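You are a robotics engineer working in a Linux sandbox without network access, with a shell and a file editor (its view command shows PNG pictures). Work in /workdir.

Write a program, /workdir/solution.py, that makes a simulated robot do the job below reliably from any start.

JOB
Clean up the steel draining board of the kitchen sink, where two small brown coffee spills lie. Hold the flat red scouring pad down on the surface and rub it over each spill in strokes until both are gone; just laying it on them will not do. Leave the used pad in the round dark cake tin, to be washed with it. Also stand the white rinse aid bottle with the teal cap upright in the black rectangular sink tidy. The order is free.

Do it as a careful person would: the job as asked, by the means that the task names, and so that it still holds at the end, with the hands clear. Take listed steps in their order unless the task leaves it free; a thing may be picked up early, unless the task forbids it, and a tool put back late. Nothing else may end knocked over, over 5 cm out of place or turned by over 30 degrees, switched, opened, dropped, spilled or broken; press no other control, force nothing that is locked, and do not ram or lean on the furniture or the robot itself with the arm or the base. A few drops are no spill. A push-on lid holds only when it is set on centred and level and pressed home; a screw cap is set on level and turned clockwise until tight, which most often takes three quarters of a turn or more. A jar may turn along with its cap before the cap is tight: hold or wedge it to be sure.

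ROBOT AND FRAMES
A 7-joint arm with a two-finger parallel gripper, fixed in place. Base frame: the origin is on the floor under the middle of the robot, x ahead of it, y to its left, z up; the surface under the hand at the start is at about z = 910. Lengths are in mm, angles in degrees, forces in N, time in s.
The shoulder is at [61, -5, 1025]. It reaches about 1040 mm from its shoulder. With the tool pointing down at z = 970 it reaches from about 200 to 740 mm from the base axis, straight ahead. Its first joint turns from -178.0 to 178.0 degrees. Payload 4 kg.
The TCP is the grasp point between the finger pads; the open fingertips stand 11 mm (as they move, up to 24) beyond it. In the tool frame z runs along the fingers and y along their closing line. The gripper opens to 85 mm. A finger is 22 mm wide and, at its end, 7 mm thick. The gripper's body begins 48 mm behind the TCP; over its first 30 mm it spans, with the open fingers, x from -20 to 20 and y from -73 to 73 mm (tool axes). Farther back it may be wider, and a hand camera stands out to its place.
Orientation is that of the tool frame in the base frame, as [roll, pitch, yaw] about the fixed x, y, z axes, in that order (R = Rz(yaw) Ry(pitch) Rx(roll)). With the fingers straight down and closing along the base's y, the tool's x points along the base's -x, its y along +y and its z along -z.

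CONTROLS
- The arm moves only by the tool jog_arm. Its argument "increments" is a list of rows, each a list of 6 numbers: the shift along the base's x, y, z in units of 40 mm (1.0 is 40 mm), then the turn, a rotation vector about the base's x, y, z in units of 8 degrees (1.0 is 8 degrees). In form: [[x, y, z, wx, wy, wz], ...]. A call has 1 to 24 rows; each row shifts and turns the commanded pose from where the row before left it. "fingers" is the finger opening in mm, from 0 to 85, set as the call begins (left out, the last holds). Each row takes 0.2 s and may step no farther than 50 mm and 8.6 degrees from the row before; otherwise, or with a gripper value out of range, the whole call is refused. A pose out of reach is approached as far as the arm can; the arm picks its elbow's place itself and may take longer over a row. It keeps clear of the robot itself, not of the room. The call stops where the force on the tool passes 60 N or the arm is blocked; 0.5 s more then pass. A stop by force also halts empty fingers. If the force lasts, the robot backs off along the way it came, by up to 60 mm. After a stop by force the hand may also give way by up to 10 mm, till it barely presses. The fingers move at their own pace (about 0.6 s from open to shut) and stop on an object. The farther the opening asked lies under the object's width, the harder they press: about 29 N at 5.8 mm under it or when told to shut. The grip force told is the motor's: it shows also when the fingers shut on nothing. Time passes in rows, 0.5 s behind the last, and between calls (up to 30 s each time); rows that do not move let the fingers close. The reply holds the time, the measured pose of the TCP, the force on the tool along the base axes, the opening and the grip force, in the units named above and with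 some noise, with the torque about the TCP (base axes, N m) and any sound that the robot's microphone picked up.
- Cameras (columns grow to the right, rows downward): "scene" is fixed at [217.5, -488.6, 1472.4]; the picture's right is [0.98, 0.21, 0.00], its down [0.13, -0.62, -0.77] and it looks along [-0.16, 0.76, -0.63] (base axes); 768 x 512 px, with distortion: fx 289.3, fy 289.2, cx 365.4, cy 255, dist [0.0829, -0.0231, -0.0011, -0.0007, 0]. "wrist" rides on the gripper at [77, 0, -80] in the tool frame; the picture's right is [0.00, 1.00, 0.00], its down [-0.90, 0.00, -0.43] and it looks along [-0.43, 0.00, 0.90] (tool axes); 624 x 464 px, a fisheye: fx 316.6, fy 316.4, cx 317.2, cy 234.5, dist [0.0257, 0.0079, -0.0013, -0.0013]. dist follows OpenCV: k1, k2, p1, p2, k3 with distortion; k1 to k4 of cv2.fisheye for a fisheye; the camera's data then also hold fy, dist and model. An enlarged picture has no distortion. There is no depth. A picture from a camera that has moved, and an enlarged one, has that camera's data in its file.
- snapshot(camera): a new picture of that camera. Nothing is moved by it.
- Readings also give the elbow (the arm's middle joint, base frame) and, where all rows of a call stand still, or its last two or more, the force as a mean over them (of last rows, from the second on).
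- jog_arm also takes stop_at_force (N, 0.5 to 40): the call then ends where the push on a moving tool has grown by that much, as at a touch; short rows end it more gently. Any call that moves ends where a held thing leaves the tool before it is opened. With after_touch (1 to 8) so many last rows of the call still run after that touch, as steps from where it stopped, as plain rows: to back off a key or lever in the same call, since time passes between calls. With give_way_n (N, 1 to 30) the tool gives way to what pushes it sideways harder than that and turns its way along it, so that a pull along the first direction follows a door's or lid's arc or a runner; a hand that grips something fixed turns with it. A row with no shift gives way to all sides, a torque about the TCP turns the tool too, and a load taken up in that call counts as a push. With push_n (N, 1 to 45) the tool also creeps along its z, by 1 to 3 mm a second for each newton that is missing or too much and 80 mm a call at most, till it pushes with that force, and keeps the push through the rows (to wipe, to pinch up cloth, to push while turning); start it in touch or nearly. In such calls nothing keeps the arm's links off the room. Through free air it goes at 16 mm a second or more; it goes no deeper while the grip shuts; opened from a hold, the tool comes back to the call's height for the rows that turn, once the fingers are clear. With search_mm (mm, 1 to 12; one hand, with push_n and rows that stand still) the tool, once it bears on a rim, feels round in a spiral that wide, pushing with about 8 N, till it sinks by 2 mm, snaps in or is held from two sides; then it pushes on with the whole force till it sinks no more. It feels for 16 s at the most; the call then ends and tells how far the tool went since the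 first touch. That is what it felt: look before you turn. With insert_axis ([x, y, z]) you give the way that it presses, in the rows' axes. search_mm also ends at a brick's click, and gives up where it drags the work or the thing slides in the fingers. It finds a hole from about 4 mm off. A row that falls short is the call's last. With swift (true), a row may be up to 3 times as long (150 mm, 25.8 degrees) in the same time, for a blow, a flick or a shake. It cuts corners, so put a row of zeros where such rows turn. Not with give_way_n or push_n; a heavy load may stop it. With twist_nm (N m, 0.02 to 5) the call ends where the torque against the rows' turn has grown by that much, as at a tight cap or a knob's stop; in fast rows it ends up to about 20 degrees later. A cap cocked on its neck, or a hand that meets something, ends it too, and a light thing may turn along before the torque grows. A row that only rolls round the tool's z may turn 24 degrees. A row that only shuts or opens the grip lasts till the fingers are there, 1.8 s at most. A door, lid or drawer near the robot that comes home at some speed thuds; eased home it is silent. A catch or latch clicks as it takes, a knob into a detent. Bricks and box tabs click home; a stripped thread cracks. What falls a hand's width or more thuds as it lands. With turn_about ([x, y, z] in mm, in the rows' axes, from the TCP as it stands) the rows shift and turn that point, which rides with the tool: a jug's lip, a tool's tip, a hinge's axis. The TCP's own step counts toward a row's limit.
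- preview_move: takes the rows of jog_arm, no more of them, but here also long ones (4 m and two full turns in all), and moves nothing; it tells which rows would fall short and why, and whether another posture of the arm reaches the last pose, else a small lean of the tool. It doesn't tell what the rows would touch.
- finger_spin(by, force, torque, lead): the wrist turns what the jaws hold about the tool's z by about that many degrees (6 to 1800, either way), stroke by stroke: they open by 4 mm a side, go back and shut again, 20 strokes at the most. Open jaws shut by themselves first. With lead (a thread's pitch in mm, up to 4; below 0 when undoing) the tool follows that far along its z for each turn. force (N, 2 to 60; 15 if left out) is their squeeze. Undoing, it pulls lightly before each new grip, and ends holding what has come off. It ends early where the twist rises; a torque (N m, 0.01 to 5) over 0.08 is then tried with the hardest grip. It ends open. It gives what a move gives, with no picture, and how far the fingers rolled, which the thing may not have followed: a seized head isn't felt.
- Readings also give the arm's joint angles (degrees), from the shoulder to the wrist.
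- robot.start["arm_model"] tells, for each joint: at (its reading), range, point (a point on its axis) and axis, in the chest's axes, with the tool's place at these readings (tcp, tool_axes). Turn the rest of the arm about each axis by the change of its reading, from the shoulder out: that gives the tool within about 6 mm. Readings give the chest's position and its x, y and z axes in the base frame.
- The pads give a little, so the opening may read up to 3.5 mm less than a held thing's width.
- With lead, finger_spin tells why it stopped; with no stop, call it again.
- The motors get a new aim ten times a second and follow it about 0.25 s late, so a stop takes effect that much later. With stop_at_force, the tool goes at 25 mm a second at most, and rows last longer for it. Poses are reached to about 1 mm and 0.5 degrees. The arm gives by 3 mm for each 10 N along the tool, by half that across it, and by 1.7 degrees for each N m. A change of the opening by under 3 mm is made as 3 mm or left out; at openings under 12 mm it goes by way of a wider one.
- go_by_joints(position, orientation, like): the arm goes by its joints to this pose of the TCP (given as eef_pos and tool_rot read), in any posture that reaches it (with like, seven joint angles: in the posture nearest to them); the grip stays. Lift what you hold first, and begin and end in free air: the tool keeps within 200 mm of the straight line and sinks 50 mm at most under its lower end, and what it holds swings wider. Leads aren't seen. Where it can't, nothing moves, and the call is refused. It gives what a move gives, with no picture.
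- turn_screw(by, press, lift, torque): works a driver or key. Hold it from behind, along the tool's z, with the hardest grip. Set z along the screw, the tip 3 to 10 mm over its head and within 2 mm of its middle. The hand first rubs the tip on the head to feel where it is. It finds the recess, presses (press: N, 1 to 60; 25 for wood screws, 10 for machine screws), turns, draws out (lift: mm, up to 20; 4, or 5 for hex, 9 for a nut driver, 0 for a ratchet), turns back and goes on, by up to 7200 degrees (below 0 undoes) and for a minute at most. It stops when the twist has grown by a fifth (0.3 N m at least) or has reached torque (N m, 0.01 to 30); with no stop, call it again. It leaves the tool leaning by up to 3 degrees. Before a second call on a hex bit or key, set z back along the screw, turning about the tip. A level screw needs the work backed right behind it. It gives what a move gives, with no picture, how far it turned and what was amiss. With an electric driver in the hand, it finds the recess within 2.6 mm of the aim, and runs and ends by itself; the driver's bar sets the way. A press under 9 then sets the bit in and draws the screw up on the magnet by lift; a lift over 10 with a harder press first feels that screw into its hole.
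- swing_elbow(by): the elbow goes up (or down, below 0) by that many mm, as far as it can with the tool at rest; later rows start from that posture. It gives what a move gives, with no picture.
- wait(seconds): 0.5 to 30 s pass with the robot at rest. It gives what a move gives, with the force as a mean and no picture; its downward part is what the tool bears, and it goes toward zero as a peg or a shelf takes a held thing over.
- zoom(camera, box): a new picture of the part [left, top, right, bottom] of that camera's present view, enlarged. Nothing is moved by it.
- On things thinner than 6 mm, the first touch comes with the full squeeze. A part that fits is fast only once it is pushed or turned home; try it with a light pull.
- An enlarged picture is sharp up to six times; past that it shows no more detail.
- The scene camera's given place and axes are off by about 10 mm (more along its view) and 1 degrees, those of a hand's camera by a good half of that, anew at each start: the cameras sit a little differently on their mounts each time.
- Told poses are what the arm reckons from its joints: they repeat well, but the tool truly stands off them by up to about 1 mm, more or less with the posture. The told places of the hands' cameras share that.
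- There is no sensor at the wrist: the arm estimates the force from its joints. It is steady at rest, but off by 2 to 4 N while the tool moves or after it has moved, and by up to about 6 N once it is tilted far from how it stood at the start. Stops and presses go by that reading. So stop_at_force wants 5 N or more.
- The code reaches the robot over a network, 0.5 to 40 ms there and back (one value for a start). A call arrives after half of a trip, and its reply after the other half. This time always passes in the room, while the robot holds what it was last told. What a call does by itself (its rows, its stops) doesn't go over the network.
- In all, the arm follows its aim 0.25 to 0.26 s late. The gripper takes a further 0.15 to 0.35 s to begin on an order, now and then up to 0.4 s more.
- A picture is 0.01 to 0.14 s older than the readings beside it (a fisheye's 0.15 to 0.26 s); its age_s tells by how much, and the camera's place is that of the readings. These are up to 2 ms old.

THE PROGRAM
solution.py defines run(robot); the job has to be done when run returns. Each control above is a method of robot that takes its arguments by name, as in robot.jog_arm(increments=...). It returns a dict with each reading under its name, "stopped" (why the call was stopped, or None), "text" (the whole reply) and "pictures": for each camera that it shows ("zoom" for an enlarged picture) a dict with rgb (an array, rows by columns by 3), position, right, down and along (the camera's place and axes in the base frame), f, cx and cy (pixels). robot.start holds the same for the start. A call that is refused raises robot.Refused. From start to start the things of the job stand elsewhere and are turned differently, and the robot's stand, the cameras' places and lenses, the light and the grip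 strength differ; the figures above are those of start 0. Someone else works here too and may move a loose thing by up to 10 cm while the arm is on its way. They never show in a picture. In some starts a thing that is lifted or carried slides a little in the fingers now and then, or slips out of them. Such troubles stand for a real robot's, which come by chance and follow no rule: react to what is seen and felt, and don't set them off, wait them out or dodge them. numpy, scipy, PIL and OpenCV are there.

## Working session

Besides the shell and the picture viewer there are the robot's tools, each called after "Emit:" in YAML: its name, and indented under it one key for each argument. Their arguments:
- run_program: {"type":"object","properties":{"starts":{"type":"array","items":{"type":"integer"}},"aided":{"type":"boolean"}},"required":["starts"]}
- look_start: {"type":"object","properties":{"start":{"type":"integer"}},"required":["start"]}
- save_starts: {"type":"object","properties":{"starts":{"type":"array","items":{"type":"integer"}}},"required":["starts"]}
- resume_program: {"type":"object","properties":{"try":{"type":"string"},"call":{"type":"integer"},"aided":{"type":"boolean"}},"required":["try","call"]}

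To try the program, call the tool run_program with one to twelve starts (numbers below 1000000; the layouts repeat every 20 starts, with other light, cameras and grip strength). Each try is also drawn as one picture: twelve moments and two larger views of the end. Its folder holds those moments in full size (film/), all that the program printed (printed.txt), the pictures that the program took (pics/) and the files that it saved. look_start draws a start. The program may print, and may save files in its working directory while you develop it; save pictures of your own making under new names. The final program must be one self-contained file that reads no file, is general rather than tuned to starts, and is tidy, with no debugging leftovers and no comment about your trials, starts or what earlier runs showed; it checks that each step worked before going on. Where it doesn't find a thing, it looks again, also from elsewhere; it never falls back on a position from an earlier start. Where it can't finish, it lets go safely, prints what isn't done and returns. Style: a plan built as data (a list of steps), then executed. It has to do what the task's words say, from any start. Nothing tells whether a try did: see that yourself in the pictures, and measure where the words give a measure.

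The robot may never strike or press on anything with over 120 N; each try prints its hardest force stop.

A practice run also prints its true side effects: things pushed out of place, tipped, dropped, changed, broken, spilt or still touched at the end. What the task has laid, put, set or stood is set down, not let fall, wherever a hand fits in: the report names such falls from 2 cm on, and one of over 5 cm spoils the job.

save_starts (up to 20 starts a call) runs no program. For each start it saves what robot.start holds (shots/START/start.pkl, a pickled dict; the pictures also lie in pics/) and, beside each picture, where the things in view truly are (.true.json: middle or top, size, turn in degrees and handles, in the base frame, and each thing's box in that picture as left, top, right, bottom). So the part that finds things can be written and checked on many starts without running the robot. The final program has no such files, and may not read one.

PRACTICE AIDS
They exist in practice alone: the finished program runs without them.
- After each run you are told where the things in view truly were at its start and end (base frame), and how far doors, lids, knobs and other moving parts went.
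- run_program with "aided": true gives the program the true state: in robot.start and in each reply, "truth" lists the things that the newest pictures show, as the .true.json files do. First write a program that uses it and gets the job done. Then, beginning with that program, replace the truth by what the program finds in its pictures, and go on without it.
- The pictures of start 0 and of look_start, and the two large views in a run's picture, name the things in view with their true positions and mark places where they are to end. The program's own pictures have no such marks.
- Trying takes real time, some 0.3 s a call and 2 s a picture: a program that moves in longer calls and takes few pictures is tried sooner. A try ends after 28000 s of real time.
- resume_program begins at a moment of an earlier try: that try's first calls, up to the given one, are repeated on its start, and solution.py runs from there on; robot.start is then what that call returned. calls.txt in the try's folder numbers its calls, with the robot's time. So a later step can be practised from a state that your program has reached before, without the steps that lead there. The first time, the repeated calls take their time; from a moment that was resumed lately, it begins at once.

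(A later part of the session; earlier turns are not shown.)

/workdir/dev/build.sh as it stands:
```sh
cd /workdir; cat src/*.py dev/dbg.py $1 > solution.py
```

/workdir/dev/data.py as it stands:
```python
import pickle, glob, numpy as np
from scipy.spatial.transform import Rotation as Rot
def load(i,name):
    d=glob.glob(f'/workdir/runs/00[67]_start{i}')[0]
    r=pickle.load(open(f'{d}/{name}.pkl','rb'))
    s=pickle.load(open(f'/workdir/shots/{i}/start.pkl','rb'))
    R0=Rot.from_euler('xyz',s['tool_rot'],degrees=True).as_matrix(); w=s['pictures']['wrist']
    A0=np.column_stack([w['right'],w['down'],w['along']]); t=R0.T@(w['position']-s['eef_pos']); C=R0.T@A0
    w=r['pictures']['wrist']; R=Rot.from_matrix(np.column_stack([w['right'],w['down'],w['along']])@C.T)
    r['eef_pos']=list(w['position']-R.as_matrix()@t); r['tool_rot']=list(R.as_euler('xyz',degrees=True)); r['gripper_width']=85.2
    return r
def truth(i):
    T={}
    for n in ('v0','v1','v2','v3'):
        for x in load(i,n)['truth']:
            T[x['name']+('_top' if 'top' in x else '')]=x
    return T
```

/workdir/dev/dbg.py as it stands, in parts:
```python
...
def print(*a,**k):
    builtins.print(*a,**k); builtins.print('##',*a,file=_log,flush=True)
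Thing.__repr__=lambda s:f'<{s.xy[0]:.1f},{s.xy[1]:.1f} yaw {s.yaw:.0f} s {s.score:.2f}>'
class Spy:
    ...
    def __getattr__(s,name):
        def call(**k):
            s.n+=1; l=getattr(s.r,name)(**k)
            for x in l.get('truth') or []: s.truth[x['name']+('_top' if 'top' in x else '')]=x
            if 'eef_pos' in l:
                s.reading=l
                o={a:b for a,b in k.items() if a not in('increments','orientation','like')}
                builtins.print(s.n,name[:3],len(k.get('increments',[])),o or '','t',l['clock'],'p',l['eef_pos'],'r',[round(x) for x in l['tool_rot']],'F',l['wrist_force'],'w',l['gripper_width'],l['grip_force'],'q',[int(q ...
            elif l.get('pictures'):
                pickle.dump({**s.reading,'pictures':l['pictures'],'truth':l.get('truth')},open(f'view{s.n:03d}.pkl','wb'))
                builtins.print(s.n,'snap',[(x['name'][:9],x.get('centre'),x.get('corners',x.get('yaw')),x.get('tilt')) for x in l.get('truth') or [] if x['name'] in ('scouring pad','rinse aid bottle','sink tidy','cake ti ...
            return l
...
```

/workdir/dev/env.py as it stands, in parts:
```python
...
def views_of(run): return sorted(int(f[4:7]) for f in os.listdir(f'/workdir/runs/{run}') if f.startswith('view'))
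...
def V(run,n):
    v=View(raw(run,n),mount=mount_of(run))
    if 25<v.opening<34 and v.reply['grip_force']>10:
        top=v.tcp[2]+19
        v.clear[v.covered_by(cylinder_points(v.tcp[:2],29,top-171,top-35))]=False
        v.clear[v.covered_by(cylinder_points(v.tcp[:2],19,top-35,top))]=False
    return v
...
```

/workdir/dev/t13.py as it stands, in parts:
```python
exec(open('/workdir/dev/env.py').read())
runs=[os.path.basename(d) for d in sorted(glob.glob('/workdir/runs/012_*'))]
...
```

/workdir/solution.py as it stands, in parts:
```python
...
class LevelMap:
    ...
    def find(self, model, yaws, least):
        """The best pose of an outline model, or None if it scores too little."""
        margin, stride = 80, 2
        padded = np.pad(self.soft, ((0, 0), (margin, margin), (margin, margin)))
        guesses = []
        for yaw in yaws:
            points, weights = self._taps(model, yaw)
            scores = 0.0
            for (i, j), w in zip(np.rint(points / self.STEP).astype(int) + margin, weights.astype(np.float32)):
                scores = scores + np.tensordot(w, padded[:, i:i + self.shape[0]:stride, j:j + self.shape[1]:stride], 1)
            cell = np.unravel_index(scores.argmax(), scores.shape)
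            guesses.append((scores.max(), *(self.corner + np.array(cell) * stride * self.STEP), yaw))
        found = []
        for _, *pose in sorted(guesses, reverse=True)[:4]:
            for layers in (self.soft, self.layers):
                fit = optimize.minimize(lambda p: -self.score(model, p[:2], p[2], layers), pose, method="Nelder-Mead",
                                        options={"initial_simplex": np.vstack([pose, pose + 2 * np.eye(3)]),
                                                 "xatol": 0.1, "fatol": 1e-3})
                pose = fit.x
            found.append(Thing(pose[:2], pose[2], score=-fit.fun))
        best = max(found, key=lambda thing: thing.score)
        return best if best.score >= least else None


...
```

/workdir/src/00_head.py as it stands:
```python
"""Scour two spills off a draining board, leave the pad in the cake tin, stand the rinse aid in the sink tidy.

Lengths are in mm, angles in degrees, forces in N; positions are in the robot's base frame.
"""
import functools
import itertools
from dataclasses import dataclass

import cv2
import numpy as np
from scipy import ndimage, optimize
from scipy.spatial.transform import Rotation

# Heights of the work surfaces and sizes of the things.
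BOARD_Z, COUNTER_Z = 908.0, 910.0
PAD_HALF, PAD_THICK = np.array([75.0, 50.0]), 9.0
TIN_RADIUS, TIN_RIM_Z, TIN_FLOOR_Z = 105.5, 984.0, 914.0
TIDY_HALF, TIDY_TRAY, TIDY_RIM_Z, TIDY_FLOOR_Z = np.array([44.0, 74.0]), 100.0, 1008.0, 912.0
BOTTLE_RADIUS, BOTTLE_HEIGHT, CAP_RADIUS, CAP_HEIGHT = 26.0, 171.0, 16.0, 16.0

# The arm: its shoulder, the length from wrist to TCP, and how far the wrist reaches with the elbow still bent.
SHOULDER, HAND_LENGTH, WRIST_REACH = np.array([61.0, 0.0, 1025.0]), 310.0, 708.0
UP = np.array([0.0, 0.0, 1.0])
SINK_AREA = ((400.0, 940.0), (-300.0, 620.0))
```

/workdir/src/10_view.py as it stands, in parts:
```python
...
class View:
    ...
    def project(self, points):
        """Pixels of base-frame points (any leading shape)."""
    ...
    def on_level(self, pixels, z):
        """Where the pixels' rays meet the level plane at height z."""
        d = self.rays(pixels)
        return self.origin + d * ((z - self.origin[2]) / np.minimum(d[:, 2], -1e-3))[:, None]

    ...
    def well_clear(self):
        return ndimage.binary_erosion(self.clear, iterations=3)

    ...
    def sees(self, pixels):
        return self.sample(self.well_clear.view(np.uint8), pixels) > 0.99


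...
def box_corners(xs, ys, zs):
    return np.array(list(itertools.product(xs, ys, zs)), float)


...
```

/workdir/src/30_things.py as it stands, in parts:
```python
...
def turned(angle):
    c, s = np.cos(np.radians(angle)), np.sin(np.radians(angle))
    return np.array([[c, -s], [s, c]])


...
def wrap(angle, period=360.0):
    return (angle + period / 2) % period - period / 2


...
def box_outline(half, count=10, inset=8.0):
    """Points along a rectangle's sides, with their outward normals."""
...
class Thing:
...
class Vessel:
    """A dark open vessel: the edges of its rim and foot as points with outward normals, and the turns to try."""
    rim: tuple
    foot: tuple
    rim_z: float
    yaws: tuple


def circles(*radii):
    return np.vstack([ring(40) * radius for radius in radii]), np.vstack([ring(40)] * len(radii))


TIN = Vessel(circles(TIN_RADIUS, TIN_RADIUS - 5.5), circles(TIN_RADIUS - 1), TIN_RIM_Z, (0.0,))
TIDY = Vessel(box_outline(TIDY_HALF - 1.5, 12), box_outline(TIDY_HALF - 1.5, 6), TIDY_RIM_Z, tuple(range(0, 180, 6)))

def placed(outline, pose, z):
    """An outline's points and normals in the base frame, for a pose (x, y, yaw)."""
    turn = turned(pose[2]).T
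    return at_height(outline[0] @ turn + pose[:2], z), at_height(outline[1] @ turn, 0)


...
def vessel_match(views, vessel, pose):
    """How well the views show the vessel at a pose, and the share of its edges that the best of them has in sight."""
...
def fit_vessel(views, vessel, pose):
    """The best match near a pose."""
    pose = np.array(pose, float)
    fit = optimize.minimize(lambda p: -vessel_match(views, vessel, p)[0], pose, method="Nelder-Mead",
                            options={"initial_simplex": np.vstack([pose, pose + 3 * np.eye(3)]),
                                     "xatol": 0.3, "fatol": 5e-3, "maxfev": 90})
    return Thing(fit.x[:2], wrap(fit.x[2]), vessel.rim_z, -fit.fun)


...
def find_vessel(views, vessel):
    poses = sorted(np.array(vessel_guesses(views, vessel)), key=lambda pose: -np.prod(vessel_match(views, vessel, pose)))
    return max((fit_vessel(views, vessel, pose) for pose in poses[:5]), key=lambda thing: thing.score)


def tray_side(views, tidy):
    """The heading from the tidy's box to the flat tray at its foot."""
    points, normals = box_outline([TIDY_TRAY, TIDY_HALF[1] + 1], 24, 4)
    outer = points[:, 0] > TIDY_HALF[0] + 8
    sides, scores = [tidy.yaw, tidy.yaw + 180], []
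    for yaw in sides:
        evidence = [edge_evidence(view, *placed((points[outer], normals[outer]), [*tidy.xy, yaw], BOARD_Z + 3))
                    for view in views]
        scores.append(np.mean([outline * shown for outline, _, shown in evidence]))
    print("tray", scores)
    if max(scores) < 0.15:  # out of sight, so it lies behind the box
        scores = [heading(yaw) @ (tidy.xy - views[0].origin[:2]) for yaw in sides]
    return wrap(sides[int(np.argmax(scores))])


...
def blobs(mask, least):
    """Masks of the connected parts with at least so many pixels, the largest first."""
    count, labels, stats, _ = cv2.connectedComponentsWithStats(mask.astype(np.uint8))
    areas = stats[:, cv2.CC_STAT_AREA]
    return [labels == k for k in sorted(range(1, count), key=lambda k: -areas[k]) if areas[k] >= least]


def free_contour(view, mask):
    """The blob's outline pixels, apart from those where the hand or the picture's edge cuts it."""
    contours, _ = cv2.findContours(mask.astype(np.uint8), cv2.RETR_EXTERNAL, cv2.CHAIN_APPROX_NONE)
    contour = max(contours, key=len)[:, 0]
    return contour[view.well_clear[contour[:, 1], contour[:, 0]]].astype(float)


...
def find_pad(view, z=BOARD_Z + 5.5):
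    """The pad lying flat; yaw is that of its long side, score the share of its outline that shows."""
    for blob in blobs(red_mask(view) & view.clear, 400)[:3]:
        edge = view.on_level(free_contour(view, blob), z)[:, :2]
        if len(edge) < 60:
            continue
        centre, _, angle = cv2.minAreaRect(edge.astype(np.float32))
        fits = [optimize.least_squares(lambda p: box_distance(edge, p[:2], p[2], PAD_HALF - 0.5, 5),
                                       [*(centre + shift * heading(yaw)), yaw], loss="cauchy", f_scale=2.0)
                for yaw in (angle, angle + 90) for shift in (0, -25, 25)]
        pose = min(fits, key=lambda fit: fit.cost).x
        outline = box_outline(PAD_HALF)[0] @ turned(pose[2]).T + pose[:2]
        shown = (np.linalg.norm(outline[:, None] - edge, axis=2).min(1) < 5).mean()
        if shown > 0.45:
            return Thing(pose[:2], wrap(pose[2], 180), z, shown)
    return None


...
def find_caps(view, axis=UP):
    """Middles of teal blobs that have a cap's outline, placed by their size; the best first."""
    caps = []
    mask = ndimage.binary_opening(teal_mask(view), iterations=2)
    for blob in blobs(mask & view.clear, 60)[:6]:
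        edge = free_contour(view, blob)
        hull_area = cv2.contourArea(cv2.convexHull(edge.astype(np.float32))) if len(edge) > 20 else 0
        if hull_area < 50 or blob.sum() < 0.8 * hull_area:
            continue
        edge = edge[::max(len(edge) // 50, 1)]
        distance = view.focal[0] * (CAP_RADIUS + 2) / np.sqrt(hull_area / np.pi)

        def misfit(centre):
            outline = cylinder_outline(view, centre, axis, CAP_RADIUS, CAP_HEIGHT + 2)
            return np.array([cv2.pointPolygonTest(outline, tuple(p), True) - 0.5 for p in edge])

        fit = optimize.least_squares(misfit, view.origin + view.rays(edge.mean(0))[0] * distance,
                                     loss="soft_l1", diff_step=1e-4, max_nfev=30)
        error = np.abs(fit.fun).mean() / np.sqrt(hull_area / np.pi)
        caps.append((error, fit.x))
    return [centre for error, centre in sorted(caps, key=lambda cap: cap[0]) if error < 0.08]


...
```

```bash
cd /workdir; python3 - <<'E'
p='src/00_head.py'; s=open(p).read()
s=s.replace("105.5, 984.0, 914.0","105.0, 984.0, 914.0")
open(p,'w').write(s)
p='src/30_things.py'; s=open(p).read()
s=s.replace('''    """A dark open vessel: the edges of its rim and foot as points with outward normals, and the turns to try."""
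    rim: tuple
    foot: tuple
    rim_z: float
    yaws: tuple
''','''    """A dark open vessel. Its edges are points with outward normals."""
    rim: tuple
    foot: tuple
    rim_z: float
    yaws: tuple   # the turns to try
    least: float  # the match that counts as seeing it
''')
s=s.replace("TIN = Vessel(circles(TIN_RADIUS, TIN_RADIUS - 5.5), circles(TIN_RADIUS - 1), TIN_RIM_Z, (0.0,))","TIN = Vessel(circles(TIN_RADIUS, TIN_RADIUS - 6), circles(TIN_RADIUS - 1.5), TIN_RIM_Z, (0,), 0.36)")
s=s.replace("TIDY_RIM_Z, tuple(range(0, 180, 6)))","TIDY_RIM_Z, tuple(range(0, 180, 6)), 0.45)")
s=s.replace('''    pose = np.array(pose, float)
    fit = optimize''','''    around = np.array(pose, float) + box_corners((-6, -3, 0, 3, 6), (-6, -3, 0, 3, 6), [0])
    pose = max(around, key=lambda p: vessel_match(views, vessel, p)[0])
    fit = optimize''')
s=s.replace("pose + 3 * np.eye(3)]),\n                                     \"xatol\": 0.3, \"fatol\": 5e-3, \"maxfev\": 90})","pose + 2 * np.eye(3)]),\n                                     \"xatol\": 0.3, \"fatol\": 5e-3, \"maxfev\": 70})")
s=s.replace('''    return max((fit_vessel(views, vessel, pose) for pose in poses[:5]), key=lambda thing: thing.score)

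''','''    best = max((fit_vessel(views, vessel, pose) for pose in poses[:4]), key=lambda thing: thing.score)
    return best if best.score >= vessel.least else None


def track_vessel(views, vessel, known):
    """The vessel at its known place if the views bear that out, else where they clearly show it, else None."""
    near = fit_vessel(views, vessel, [*known.xy, known.yaw])
    in_sight = vessel_match(views, vessel, [*near.xy, near.yaw])[1]
    if near.score >= vessel.least and in_sight > 0.3:
        return near if in_sight > 0.8 else known
    found = find_vessel(views, vessel)
    clearly = found and found.score > near.score + 0.1 and vessel_match(views, vessel, [*found.xy, found.yaw])[1] > 0.8
    return found if clearly else None

''')
s=s.replace('''    print("tray", scores)\n''','')
s=s.replace('''        outline = box_outline(PAD_HALF)[0] @ turned(pose[2]).T + pose[:2]
        shown = (np.linalg.norm(outline[:, None] - edge, axis=2).min(1) < 5).mean()
        if shown > 0.45:
            return Thing(pose[:2], wrap(pose[2], 180), z, shown)
''','''        outline = placed(box_outline(PAD_HALF), pose, z)[0]
        shown = (np.linalg.norm(outline[:, None, :2] - edge, axis=2).min(1) < 5).mean()
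        if shown > max(0.3, 0.6 * view.sees(view.project(outline)).mean()):
            return Thing(pose[:2], wrap(pose[2], 180), z, shown)
''')
s=s.replace('''def free_contour(view, mask):
    """The blob's outline pixels, apart from those where the hand or the picture's edge cuts it."""
    contours, _ = cv2.findContours(mask.astype(np.uint8), cv2.RETR_EXTERNAL, cv2.CHAIN_APPROX_NONE)
    contour = max(contours, key=len)[:, 0]
    return contour[view.well_clear[contour[:, 1], contour[:, 0]]].astype(float)
''','''def contour(blob):
    contours, _ = cv2.findContours(blob.astype(np.uint8), cv2.RETR_EXTERNAL, cv2.CHAIN_APPROX_NONE)
    return max(contours, key=len)[:, 0].astype(float)
''')
s=s.replace('''        edge = view.on_level(free_contour(view, blob), z)[:, :2]
''','''        pixels = contour(blob)
        edge = view.on_level(pixels[view.sees(pixels)], z)[:, :2]
''')
s=s.replace('''    for blob in blobs(mask & view.clear, 60)[:6]:
        edge = free_contour(view, blob)
''','''    for blob in blobs(mask, 60)[:6]:
        edge = contour(blob)
''')
open(p,'w').write(s)
p='dev/dbg.py'; s=open(p).read()
s=s.replace("    builtins.print(*a,**k); builtins.print('##'","    if len(a)==1: builtins.print(*a,**k)\n    builtins.print('##'")
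open(p,'w').write(s)
E
cat > dev/t11.py <<'E'
exec(open('/workdir/dev/env.py').read())
for run in [os.path.basename(d) for d in sorted(glob.glob('/workdir/runs/01[12]_*'))]:
    out=[]
    for n in views_of(run)[:16]:
        v=V(run,n); lid=[x for x in v.reply['truth'] if x['name']=='rinse aid bottle']
        if not lid or n>48: continue
        t=np.array(lid[0]['centre'])+[0,0,79]
        c=find_caps(v); c=min(c,key=lambda c:np.linalg.norm(c-t)) if c else None
        if np.linalg.norm(t-v.tcp)<150: out.append('miss' if c is None else str((c-t).round().astype(int).tolist()).replace(' ',''))
    print(run[4:],*out)
E
python3 dev/t11.py
```

```text
start0 [2,1,-12] [1,1,-6] [1,1,-3] [2,1,-2] [1,1,-2] [0,-1,-2] [1,-1,-2] [0,-1,0] [1,-1,0] [1,-1,3]
start1 [1,1,-14] [1,1,-8] [1,1,-4] [1,0,-2] [0,2,-2] miss [1,1,-3] [1,0,1] [1,1,2] [2,0,3]
start10 [1,-2,-13] [1,-1,-7] [1,-1,-4] [1,-1,-2] [1,-1,-2] [1,-1,-4] [-1,0,-5] [1,-1,-1]
start13 [-1,1,-11] [0,1,-6] [0,1,-3] [0,1,-3] [-2,1,-2] [0,1,-2] [0,1,-1] [-1,1,0] [0,1,1] [-1,1,2]
start16 [0,0,-11] [1,0,-6] [1,0,-3] [1,0,-2] [1,0,-2] [0,-1,-6] [0,0,-3] [0,0,-2] [0,0,0] [0,0,0]
start17 [0,-1,-12] [0,-1,-8] [0,0,-5] [1,0,-3] [1,1,-4] [0,-1,-3] [0,0,-4] [-1,0,-3] [0,0,0] [-1,0,-5]
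start19 [1,-1,-15] [0,-1,-9] [-1,0,-5] [-1,0,-3] [-1,0,-3] [0,1,-3] [1,1,-4] [0,2,-3] [0,1,-1] [0,-2,2]
start2 [1,3,-19] [1,2,-10] [0,1,-6] [0,1,-5] [0,1,-4] miss [1,1,-4] [-1,1,-2] [0,1,1] [2,1,-7]
start3 [-1,1,-10] [-1,1,-6] [-1,1,-3] [-2,1,-2] [-1,1,-2] [-1,0,-2] [0,1,-3] [0,1,-1] [0,1,-1] [0,1,0]
start5 [1,1,-14] [1,1,-8] [1,0,-5] [1,0,-4] [0,0,-4] miss [1,-1,-3] [1,0,-3] [1,-1,-2] [1,-1,3]
start6 [1,0,-15] [1,0,-8] [1,-1,-5] [1,-1,-3] [1,-1,-3] [0,-1,-4] [1,0,-3] [0,0,-1] [0,-1,0] [0,0,-1]
start8 [0,-1,-12] [0,-1,-6] [-1,-1,-3] [-1,-1,-3] [-1,0,-3] [-2,0,-8] [0,1,-3] [0,0,-2] [0,1,-2] [0,0,-7]
start9 [0,0,-16] [0,0,-9] [-1,0,-4] [-1,1,-3] [0,0,-4] [0,0,-2] [0,1,-4] [-1,1,-1] [0,0,0] [1,0,-2]
```

```bash
cd /workdir; wc -l src/*.py; cat src/00_head.py src/10_view.py src/20_mount.py
```

```text
   26 src/00_head.py
  134 src/10_view.py
   50 src/20_mount.py
  269 src/30_things.py
   23 src/40_spills.py
  100 src/50_arm.py
  436 src/60_job.py
 1038 total
"""Scour two spills off a draining board, leave the pad in the cake tin, stand the rinse aid in the sink tidy.

Lengths are in mm, angles in degrees, forces in N; positions are in the robot's base frame.
"""
import functools
import itertools
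from dataclasses import dataclass

import cv2
import numpy as np
from scipy import ndimage, optimize
from scipy.spatial.transform import Rotation

# Heights of the work surfaces and sizes of the things.
BOARD_Z, COUNTER_Z = 908.0, 910.0
PAD_HALF, PAD_THICK = np.array([75.0, 50.0]), 9.0
TIN_RADIUS, TIN_RIM_Z, TIN_FLOOR_Z = 105.0, 984.0, 914.0
TIDY_HALF, TIDY_TRAY, TIDY_RIM_Z, TIDY_FLOOR_Z = np.array([44.0, 74.0]), 100.0, 1008.0, 912.0
BOTTLE_RADIUS, BOTTLE_HEIGHT, CAP_RADIUS, CAP_HEIGHT = 26.0, 171.0, 16.0, 16.0

# The arm: its shoulder, the length from wrist to TCP, and how far the wrist reaches with the elbow still bent.
SHOULDER, HAND_LENGTH, WRIST_REACH = np.array([61.0, 0.0, 1025.0]), 310.0, 708.0
UP = np.array([0.0, 0.0, 1.0])
SINK_AREA = ((400.0, 940.0), (-300.0, 620.0))


# ---------------------------------------------------------------- cameras

def tool_axes(reply):
    return Rotation.from_euler("xyz", reply["tool_rot"], degrees=True).as_matrix()


class View:
    """A picture with its camera. `mount` (shift and turn in the tool frame) corrects a hand camera's told pose."""

    def __init__(self, reply, camera="wrist", mount=None):
        pic = reply["pictures"][camera]
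        self.reply, self.camera, self.rgb = reply, camera, np.ascontiguousarray(pic["rgb"])
        self.tcp, self.tool = np.array(reply["eef_pos"], float), tool_axes(reply)
        self.opening = reply["gripper_width"]
        self.origin = np.array(pic["position"], float)
        self.axes = np.column_stack([pic["right"], pic["down"], pic["along"]]).astype(float)
        if mount is not None:
            self.origin = self.origin + self.tool @ mount[:3]
            self.axes = Rotation.from_rotvec(self.tool @ mount[3:], degrees=True).as_matrix() @ self.axes
        self.focal = np.array([pic["f"], pic.get("fy", pic["f"])], float)
        self.centre = np.array([pic["cx"], pic["cy"]], float)
        self.fisheye = pic.get("model") == "fisheye"
        self.dist = np.array(pic.get("dist", np.zeros(5)), float)

    def _bend(self, angle):
        k, a2 = self.dist, angle * angle
        return angle * (1 + a2 * (k[0] + a2 * (k[1] + a2 * (k[2] + a2 * k[3]))))

    def project(self, points):
        """Pixels of base-frame points (any leading shape)."""
        q = (np.asarray(points, float) - self.origin) @ self.axes
        if self.fisheye:
            r = np.hypot(q[..., 0], q[..., 1]) + 1e-9
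            xy = q[..., :2] * (self._bend(np.minimum(np.arctan2(r, q[..., 2]), 1.6)) / r)[..., None]
        else:
            k1, k2, p1, p2, k3 = self.dist
            x, y = (q[..., i] / np.maximum(q[..., 2], 1e-3) for i in (0, 1))
            r2 = np.minimum(x * x + y * y, 3.0)
            s = 1 + r2 * (k1 + r2 * (k2 + r2 * k3))
            xy = np.stack([x * s + 2 * p1 * x * y + p2 * (r2 + 2 * x * x),
                           y * s + p1 * (r2 + 2 * y * y) + 2 * p2 * x * y], -1)
        return xy * self.focal + self.centre

    def rays(self, pixels):
        """Unit base-frame directions of pixels (n by 2)."""
        xy = (np.asarray(pixels, float).reshape(-1, 2) - self.centre) / self.focal
        if self.fisheye:
            r = np.linalg.norm(xy, axis=1) + 1e-9
            table = np.linspace(0, 1.6, 400)
            angle = np.interp(r, self._bend(table), table)
            q = np.column_stack([xy * (np.sin(angle) / r)[:, None], np.cos(angle)])
        else:
            xy = cv2.undistortPoints(xy[:, None], np.eye(3), self.dist)[:, 0]
            q = np.column_stack([xy, np.ones(len(xy))])
        return q @ self.axes.T / np.linalg.norm(q, axis=1, keepdims=True)

    def on_level(self, pixels, z):
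        """Where the pixels' rays meet the level plane at height z."""
        d = self.rays(pixels)
        return self.origin + d * ((z - self.origin[2]) / np.minimum(d[:, 2], -1e-3))[:, None]

    def in_tool(self, points):
        return self.tcp + np.asarray(points, float) @ self.tool.T

    def clear(self):
        """Mask of the pixels that show the room, not the hand or the lens's dark corners."""
        rows, cols = self.rgb.shape[:2]
        mask = np.ones((rows, cols), np.uint8)
        if self.camera == "scene":
            return mask > 0
        if self.fisheye:
            v, u = np.ogrid[:rows, :cols]
            mask[np.hypot(u - self.centre[0], v - self.centre[1]) > 1.08 * self.focal[0]] = 0
        half = self.opening / 2
        tip = fingertip_length(self.opening) + 2
        solids = [box_corners((-32, 32), (-48, 48), (-90, -46))]
        for s in (1, -1):
            solids += [box_corners((-13, 13), (s * (half - 1.5), s * (half + 11)), (tip - 42, tip)),
                       np.vstack([box_corners((-16, 16), (s * (half + 1), s * (half + 34)), (tip - 50, tip - 33)),
                                  box_corners((-21, 21), (s * 8, s * 76), (-85, -65))])]
        for solid in solids:
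            mask[self.covered_by(self.in_tool(dense_edges(solid)))] = 0
        return mask > 0

    def covered_by(self, points):
        """Mask of the pixels that a convex solid with these points covers."""
        mask = np.zeros(self.rgb.shape[:2], np.uint8)
        cv2.fillConvexPoly(mask, cv2.convexHull(np.clip(self.project(points), -4000, 4000).astype(np.int32)), 1)
        return mask > 0

    def log_grey(self):
        grey = self.rgb.astype(np.float32).mean(2)
        return np.log(cv2.GaussianBlur(grey, (0, 0), 0.7) + 25)

    def edges(self):
        return ndimage.gaussian_filter(edge_layers(self.log_grey, 0.03), (0, 1, 1))

    def well_clear(self):
        return ndimage.binary_erosion(self.clear, iterations=3)

    def sample(self, image, pixels):
        """Bilinear values of an image at pixels; zero outside."""
        pixels = np.asarray(pixels, np.float32)
        return ndimage.map_coordinates(image, [pixels[..., 1], pixels[..., 0]], order=1, output=np.float32)

    def sees(self, pixels):
        return self.sample(self.well_clear.view(np.uint8), pixels) > 0.99


def edge_layers(grey, faint):
    """The unit gradient along both picture axes, and the same at twice the angle, which has no sign."""
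    g0, g1 = np.gradient(grey)
    u0, u1 = np.array([g0, g1]) / np.sqrt(g0 * g0 + g1 * g1 + faint ** 2)
    return np.array([u0, u1, u0 * u0 - u1 * u1, 2 * u0 * u1])


def fingertip_length(opening):
    """How far the fingertips stand beyond the TCP."""
    return float(np.interp(opening, [0, 20, 40, 50, 60, 70, 85], [24, 23.6, 22, 20.6, 18.6, 16, 11]))


def box_corners(xs, ys, zs):
    return np.array(list(itertools.product(xs, ys, zs)), float)


def dense_edges(corners):
    """Points along all lines between the corners of a convex solid."""
    a, b = np.triu_indices(len(corners), 1)
    t = np.linspace(0, 1, 5)[:, None, None]
    return (corners[a] * t + corners[b] * (1 - t)).reshape(-1, 3)


def finger_edges(opening):
    """Points on the edges of the open fingers in the tool frame, each with a twin on the edge's brighter side."""
    half = opening / 2
    lines = [((11, 1.7, -25), (11, 1.7, 5), (0, 1, 0), 14),       # rubber pad against its light carrier
             ((11, 7.1, -25), (11, 7.1, -5), (0, -1, 0), 8),      # carrier against the dark finger
             ((11, 2.2, -26.4), (11, 6.5, -26.4), (0, 0, 1), 8),  # carrier's back end
             ((11, -0.5, 8.4), (11, 1, 8.4), (0, 0, 1), 3),       # tip
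             ((6, 0, 10.6), (-6, 0, 10.6), (0, 0, 1), 8),         # tip of the pad's face
             ((-10.4, 0, 4), (-10.4, 0, -24), (-1, 0, 0), 10)]    # far side of the pad's face
    points, twins = [], []
    for side in (1, -1):
        for a, b, bright, count in lines:
            line = np.linspace(a, b, count) + [0, half, 0]
            points.append(line * [1, side, 1])
            twins.append((line + bright) * [1, side, 1])
    along = np.vstack([np.gradient(line, axis=0) for line in points])
    return np.vstack(points), np.vstack(twins), along


def fit_mount(views):
    """The hand camera's mounting error, from where the open fingers show in several pictures."""
    first = views[0]
    points, twins, along = finger_edges(first.opening)
    pixels, beside, ahead = (first.project(first.in_tool(p)) for p in (points, twins, points + along))
    normal = (ahead - pixels)[:, ::-1] * [1, -1]
    normal *= (np.sign(((beside - pixels) * normal).sum(1)) / np.linalg.norm(normal, axis=1))[:, None]

    def steady_gradient(blur):
        grads = [np.gradient(cv2.GaussianBlur(v.log_grey, (0, 0), blur)) for v in views]
        return np.median(grads, axis=0) * (blur + 1)

    def match(gradient, at):
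        across = first.sample(gradient[1], at) * normal[:, 0] + first.sample(gradient[0], at) * normal[:, 1]
        return np.tanh(across / 0.35).mean(-1)

    coarse, fine = steady_gradient(2.0), steady_gradient(0.6)
    shifts = box_corners(*[np.arange(-19.5, 20, 1.5)] * 3)
    scores = match(coarse, first.project(first.in_tool(points - shifts[:, None])))
    mount = np.r_[shifts[scores.argmax()], 0, 0, 0]

    def cost(m, gradient):
        view = View(first.reply, mount=m)
        prior = ((m[:3] / 6) ** 2).sum() + ((m[3:] / 0.6) ** 2).sum()
        return 0.003 * prior - match(gradient, view.project(view.in_tool(points)))

    for gradient in (coarse, fine):
        mount = optimize.minimize(cost, mount, args=(gradient,), method="BFGS", options={"eps": 0.02, "maxiter": 40}).x
    return mount, -cost(mount, fine)
```

```bash
cd /workdir; cat src/30_things.py src/40_spills.py
```

```text
# ---------------------------------------------------------------- finding things

def turned(angle):
    c, s = np.cos(np.radians(angle)), np.sin(np.radians(angle))
    return np.array([[c, -s], [s, c]])


def heading(angle):
    return turned(angle)[:, 0]


def wrap(angle, period=360.0):
    return (angle + period / 2) % period - period / 2


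def at_height(xy, z):
    xy = np.asarray(xy, float)[..., :2]
    return np.concatenate([xy, np.full(xy.shape[:-1] + (1,), float(z))], -1)


def box_distance(points, centre, yaw, half, corner=0.0):
    """Signed distance of points from a rectangle."""
    q = np.abs((np.asarray(points)[..., :2] - centre) @ turned(yaw)) - (np.asarray(half) - corner)
    return np.linalg.norm(np.maximum(q, 0), axis=-1) + np.minimum(q.max(-1), 0) - corner


def box_outline(half, count=10, inset=8.0):
    """Points along a rectangle's sides, with their outward normals."""
    points, normals = [], []
    for axis, sign in itertools.product((0, 1), (1, -1)):
        side, normal = np.zeros((count, 2)), np.zeros((count, 2))
        side[:, axis], normal[:, axis] = sign * half[axis], sign
        side[:, 1 - axis] = np.linspace(-1, 1, count) * (half[1 - axis] - inset)
        points.append(side)
        normals.append(normal)
    return np.vstack(points), np.vstack(normals)


def ring(count):
    angles = np.linspace(0, 2 * np.pi, count, endpoint=False)
    return np.column_stack([np.cos(angles), np.sin(angles)])


@dataclass
class Thing:
    xy: np.ndarray
    yaw: float = 0.0
    z: float = 0.0
    score: float = 0.0


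@dataclass
class Vessel:
    """A dark open vessel. Its edges are points with outward normals."""
    rim: tuple
    foot: tuple
    rim_z: float
    yaws: tuple   # the turns to try
    least: float  # the match that counts as seeing it


def circles(*radii):
    return np.vstack([ring(40) * radius for radius in radii]), np.vstack([ring(40)] * len(radii))


TIN = Vessel(circles(TIN_RADIUS, TIN_RADIUS - 6), circles(TIN_RADIUS - 1.5), TIN_RIM_Z, (0,), 0.36)
TIDY = Vessel(box_outline(TIDY_HALF - 1.5, 12), box_outline(TIDY_HALF - 1.5, 6), TIDY_RIM_Z, tuple(range(0, 180, 6)), 0.45)


def placed(outline, pose, z):
    """An outline's points and normals in the base frame, for a pose (x, y, yaw)."""
    turn = turned(pose[2]).T
    return at_height(outline[0] @ turn + pose[:2], z), at_height(outline[1] @ turn, 0)


def edge_evidence(view, points, normals):
    """For points on level edges: how clearly an outline of something dark runs there, or any edge, and which are seen."""
    pixels, beside, ahead = view.project(np.array([points, points + normals, points + np.cross(UP, normals)]))
    across = (ahead - pixels)[:, ::-1] * [1, -1]
    across *= (np.sign(((beside - pixels) * across).sum(1)) / (np.linalg.norm(across, axis=1) + 1e-9))[:, None]
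    n1, n0 = across.T
    u0, u1, cos2, sin2 = (view.sample(layer, pixels) for layer in view.edges)
    edge = cos2 * (n0 * n0 - n1 * n1) + sin2 * 2 * n0 * n1
    return 0.6 * (u0 * n0 + u1 * n1) + 0.4 * edge, edge, view.sees(pixels)


def vessel_match(views, vessel, pose):
    """How well the views show the vessel at a pose, and the share of its edges that the best of them has in sight."""
    points, normals = np.concatenate([placed(vessel.rim, pose, vessel.rim_z), placed(vessel.foot, pose, BOARD_Z + 3)], 1)
    on_rim = points[:, 2] > BOARD_Z + 10
    values, seen = [], []
    for view in views:
        front = ((view.origin - points) * normals).sum(1) > 0
        outline, edge, shown = edge_evidence(view, points, normals)
        values.append(np.where(front & on_rim, edge, outline)[shown & (front | on_rim)])
        seen.append(shown[on_rim].mean())
    values = np.concatenate(values)
    return values.sum() / (len(values) + 8), max(seen)


def fit_vessel(views, vessel, pose):
    """The best match near a pose."""
    around = np.array(pose, float) + box_corners((-6, -3, 0, 3, 6), (-6, -3, 0, 3, 6), [0])
    pose = max(around, key=lambda p: vessel_match(views, vessel, p)[0])
    fit = optimize.minimize(lambda p: -vessel_match(views, vessel, p)[0], pose, method="Nelder-Mead",
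                            options={"initial_simplex": np.vstack([pose, pose + 2 * np.eye(3)]),
                                     "xatol": 0.3, "fatol": 5e-3, "maxfev": 70})
    return Thing(fit.x[:2], wrap(fit.x[2]), vessel.rim_z, -fit.fun)


def vessel_guesses(views, vessel, count=8):
    """Likely poses, from the views laid on the level of the rim: only edges at that height agree between them."""
    step, margin = 3.0, 40
    grid = np.stack(np.meshgrid(*[np.arange(a, b, step) for a, b in SINK_AREA], indexing="ij"), -1)
    total, weight = 0.0, 0.0
    for view in views:
        pixels = view.project(at_height(grid, vessel.rim_z))
        grey, seen = view.sample(cv2.GaussianBlur(view.log_grey, (0, 0), 1), pixels), view.sees(pixels)
        dark = np.clip((np.percentile(view.log_grey[view.clear], 75) - grey - 0.25) / 0.6, 0, 1)
        total, weight = total + np.vstack([edge_layers(grey, 0.06), dark[None]]) * seen, weight + seen
    layers = ndimage.gaussian_filter((total / np.maximum(weight, 1)).astype(np.float32), (0, 0.8, 0.8))
    guesses = []
    for yaw in vessel.yaws:
        rim, (n0, n1) = vessel.rim[0] @ turned(yaw).T, (vessel.rim[1] @ turned(yaw).T).T
        taps = [(rim, 0.5 * n0), (rim, 0.5 * n1), (rim, 0.5 * (n0 * n0 - n1 * n1)), (rim, n0 * n1), (rim * 0.75, 0.3)]
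        scores = 0.0
        for layer, (points, weights) in zip(layers, taps):
            kernel = np.zeros((2 * margin + 1,) * 2, np.float32)
            np.add.at(kernel, tuple(np.rint(points / step).astype(int).T + margin), weights)
            scores = scores + cv2.filter2D(layer, -1, kernel, borderType=cv2.BORDER_CONSTANT)
        peaks = np.argwhere(scores == ndimage.maximum_filter(scores, 5))
        guesses += [(scores[i, j], *grid[i, j], yaw) for i, j in peaks[np.argsort(-scores[tuple(peaks.T)])[:count]]]
    return [guess[1:] for guess in sorted(guesses, reverse=True)[:count * min(len(vessel.yaws), 3)]]


def find_vessel(views, vessel):
    poses = sorted(np.array(vessel_guesses(views, vessel)), key=lambda pose: -np.prod(vessel_match(views, vessel, pose)))
    best = max((fit_vessel(views, vessel, pose) for pose in poses[:4]), key=lambda thing: thing.score)
    return best if best.score >= vessel.least else None


def track_vessel(views, vessel, known):
    """The vessel at its known place if the views bear that out, else where they clearly show it, else None."""
    near = fit_vessel(views, vessel, [*known.xy, known.yaw])
    in_sight = vessel_match(views, vessel, [*near.xy, near.yaw])[1]
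    if near.score >= vessel.least and in_sight > 0.3:
        return near if in_sight > 0.8 else known
    found = find_vessel(views, vessel)
    clearly = found and found.score > near.score + 0.1 and vessel_match(views, vessel, [*found.xy, found.yaw])[1] > 0.8
    return found if clearly else None


def tray_side(views, tidy):
    """The heading from the tidy's box to the flat tray at its foot."""
    points, normals = box_outline([TIDY_TRAY, TIDY_HALF[1] + 1], 24, 4)
    outer = points[:, 0] > TIDY_HALF[0] + 8
    sides, scores = [tidy.yaw, tidy.yaw + 180], []
    for yaw in sides:
        evidence = [edge_evidence(view, *placed((points[outer], normals[outer]), [*tidy.xy, yaw], BOARD_Z + 3))
                    for view in views]
        scores.append(np.mean([outline * shown for outline, _, shown in evidence]))
    if max(scores) < 0.15:  # out of sight, so it lies behind the box
        scores = [heading(yaw) @ (tidy.xy - views[0].origin[:2]) for yaw in sides]
    return wrap(sides[int(np.argmax(scores))])


def cylinder_points(xy, radius, bottom, top):
    return np.vstack([at_height(xy + ring(24) * radius, z) for z in (bottom, top)])


def balanced(view):
    """The picture without its colour cast, scaled so that the pale surfaces are about 1."""
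    rgb = cv2.GaussianBlur(view.rgb.astype(np.float32), (0, 0), 0.8)
    top, low = rgb.max(2), rgb.min(2)
    pale = view.clear & (top > 90) & (top < 245) & (top - low < 0.22 * top)
    white = np.median(rgb[pale], axis=0) if pale.sum() > 500 else np.full(3, 180.0)
    clipped = np.clip((top - 235) / 20, 0, 1)[..., None]
    return (rgb / (white * (1 - clipped) + white.mean() * clipped)).astype(np.float32)


def hue_planes(view):
    hue, saturation, value = cv2.split(cv2.cvtColor(balanced(view), cv2.COLOR_RGB2HSV))
    return wrap(hue), saturation, value


def blobs(mask, least):
    """Masks of the connected parts with at least so many pixels, the largest first."""
    count, labels, stats, _ = cv2.connectedComponentsWithStats(mask.astype(np.uint8))
    areas = stats[:, cv2.CC_STAT_AREA]
    return [labels == k for k in sorted(range(1, count), key=lambda k: -areas[k]) if areas[k] >= least]


def contour(blob):
    contours, _ = cv2.findContours(blob.astype(np.uint8), cv2.RETR_EXTERNAL, cv2.CHAIN_APPROX_NONE)
    return max(contours, key=len)[:, 0].astype(float)


def red_mask(view):
    hue, saturation, value = hue_planes(view)
    mask = (np.abs(hue + 2) < 11) & (saturation > 0.3) & (value > 0.25)
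    return ndimage.binary_opening(mask, iterations=2)


def find_pad(view, z=BOARD_Z + 5.5):
    """The pad lying flat; yaw is that of its long side, score the share of its outline that shows."""
    for blob in blobs(red_mask(view) & view.clear, 400)[:3]:
        pixels = contour(blob)
        edge = view.on_level(pixels[view.sees(pixels)], z)[:, :2]
        if len(edge) < 60:
            continue
        centre, _, angle = cv2.minAreaRect(edge.astype(np.float32))
        fits = [optimize.least_squares(lambda p: box_distance(edge, p[:2], p[2], PAD_HALF - 0.5, 5),
                                       [*(centre + shift * heading(yaw)), yaw], loss="cauchy", f_scale=2.0)
                for yaw in (angle, angle + 90) for shift in (0, -25, 25)]
        pose = min(fits, key=lambda fit: fit.cost).x
        outline = placed(box_outline(PAD_HALF), pose, z)[0]
        shown = (np.linalg.norm(outline[:, None, :2] - edge, axis=2).min(1) < 5).mean()
        if shown > max(0.3, 0.6 * view.sees(view.project(outline)).mean()):
            return Thing(pose[:2], wrap(pose[2], 180), z, shown)
    return None


def teal_mask(view):
    hue, saturation, value = hue_planes(view)
    sunlit = view.rgb[..., 1:].min(2) > 235
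    return (np.abs(wrap(hue - 178)) < 19) & (saturation > np.where(sunlit, 0.14, 0.4)) & (value > 0.16)


def cylinder_outline(view, centre, axis, radius, length):
    """The outline of a cylinder in the picture."""
    across = np.linalg.svd(np.asarray(axis, float)[None])[2][1:]
    rim = ring(32) @ across * radius
    points = np.vstack([centre + rim + np.asarray(axis) * s * length / 2 for s in (1, -1)])
    return cv2.convexHull(view.project(points).astype(np.float32))


def find_caps(view, axis=UP):
    """Middles of teal blobs that have a cap's outline, placed by their size; the best first."""
    caps = []
    mask = ndimage.binary_opening(teal_mask(view), iterations=2)
    for blob in blobs(mask, 60)[:6]:
        edge = contour(blob)
        hull_area = cv2.contourArea(cv2.convexHull(edge.astype(np.float32))) if len(edge) > 20 else 0
        if hull_area < 50 or blob.sum() < 0.8 * hull_area:
            continue
        edge = edge[::max(len(edge) // 50, 1)]
        distance = view.focal[0] * (CAP_RADIUS + 2) / np.sqrt(hull_area / np.pi)

        def misfit(centre):
            outline = cylinder_outline(view, centre, axis, CAP_RADIUS, CAP_HEIGHT + 2)
            return np.array([cv2.pointPolygonTest(outline, tuple(p), True) - 0.5 for p in edge])

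        fit = optimize.least_squares(misfit, view.origin + view.rays(edge.mean(0))[0] * distance,
                                     loss="soft_l1", diff_step=1e-4, max_nfev=30)
        error = np.abs(fit.fun).mean() / np.sqrt(hull_area / np.pi)
        caps.append((error, fit.x))
    return [centre for error, centre in sorted(caps, key=lambda cap: cap[0]) if error < 0.08]


def find_bottle(view, foot_z=COUNTER_Z):
    """The bottle standing on a surface at that height."""
    cap_z = foot_z + BOTTLE_HEIGHT - CAP_HEIGHT / 2 - 1
    for centre in find_caps(view):
        placed = view.on_level(view.project(centre), cap_z)[0]
        if np.linalg.norm(placed - centre) < 0.2 * np.linalg.norm(placed - view.origin):
            return Thing(placed[:2], z=foot_z)
    return None


def tint_map(view, grid):
    """How much browner than the steel around it each spot of the board looks; NaN where it is hidden."""
    pixels = view.project(at_height(grid, BOARD_Z))
    rgb = balanced(view)
    red, green, blue = (view.sample(rgb[..., k], pixels) + 0.05 for k in range(3))
    pad = sum(blobs(red_mask(view), 1500), np.zeros(rgb.shape[:2], np.float32))
    seen = view.sees(pixels) & (view.sample(cv2.dilate(pad, np.ones((7, 7))), pixels) == 0)
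    tint = np.log(np.minimum(red, 1.6 * green) / blue)
    coarse = np.where(seen, tint, 0)[::3, ::3]
    around = cv2.resize(ndimage.median_filter(coarse, 21), tint.shape[::-1])
    return np.where(seen, tint - np.maximum(around, 0), np.nan)


def find_stains(views, area, least_tint, least_area):
    """Brown patches of the board, each as an array of points. Reflections differ between the views and drop out."""
    step = 2.0
    grid = np.stack(np.meshgrid(*[np.arange(a, b, step) for a, b in area], indexing="ij"), -1)
    maps = np.array([tint_map(view, grid) for view in views])
    tint = np.where(np.isfinite(maps).sum(0) >= 2, np.fmin.reduce(maps), 0)
    mask = ndimage.binary_opening(ndimage.binary_closing(ndimage.gaussian_filter(tint, 1) > least_tint), iterations=2)
    return [grid[blob] for blob in blobs(mask, least_area / step ** 2)]
```

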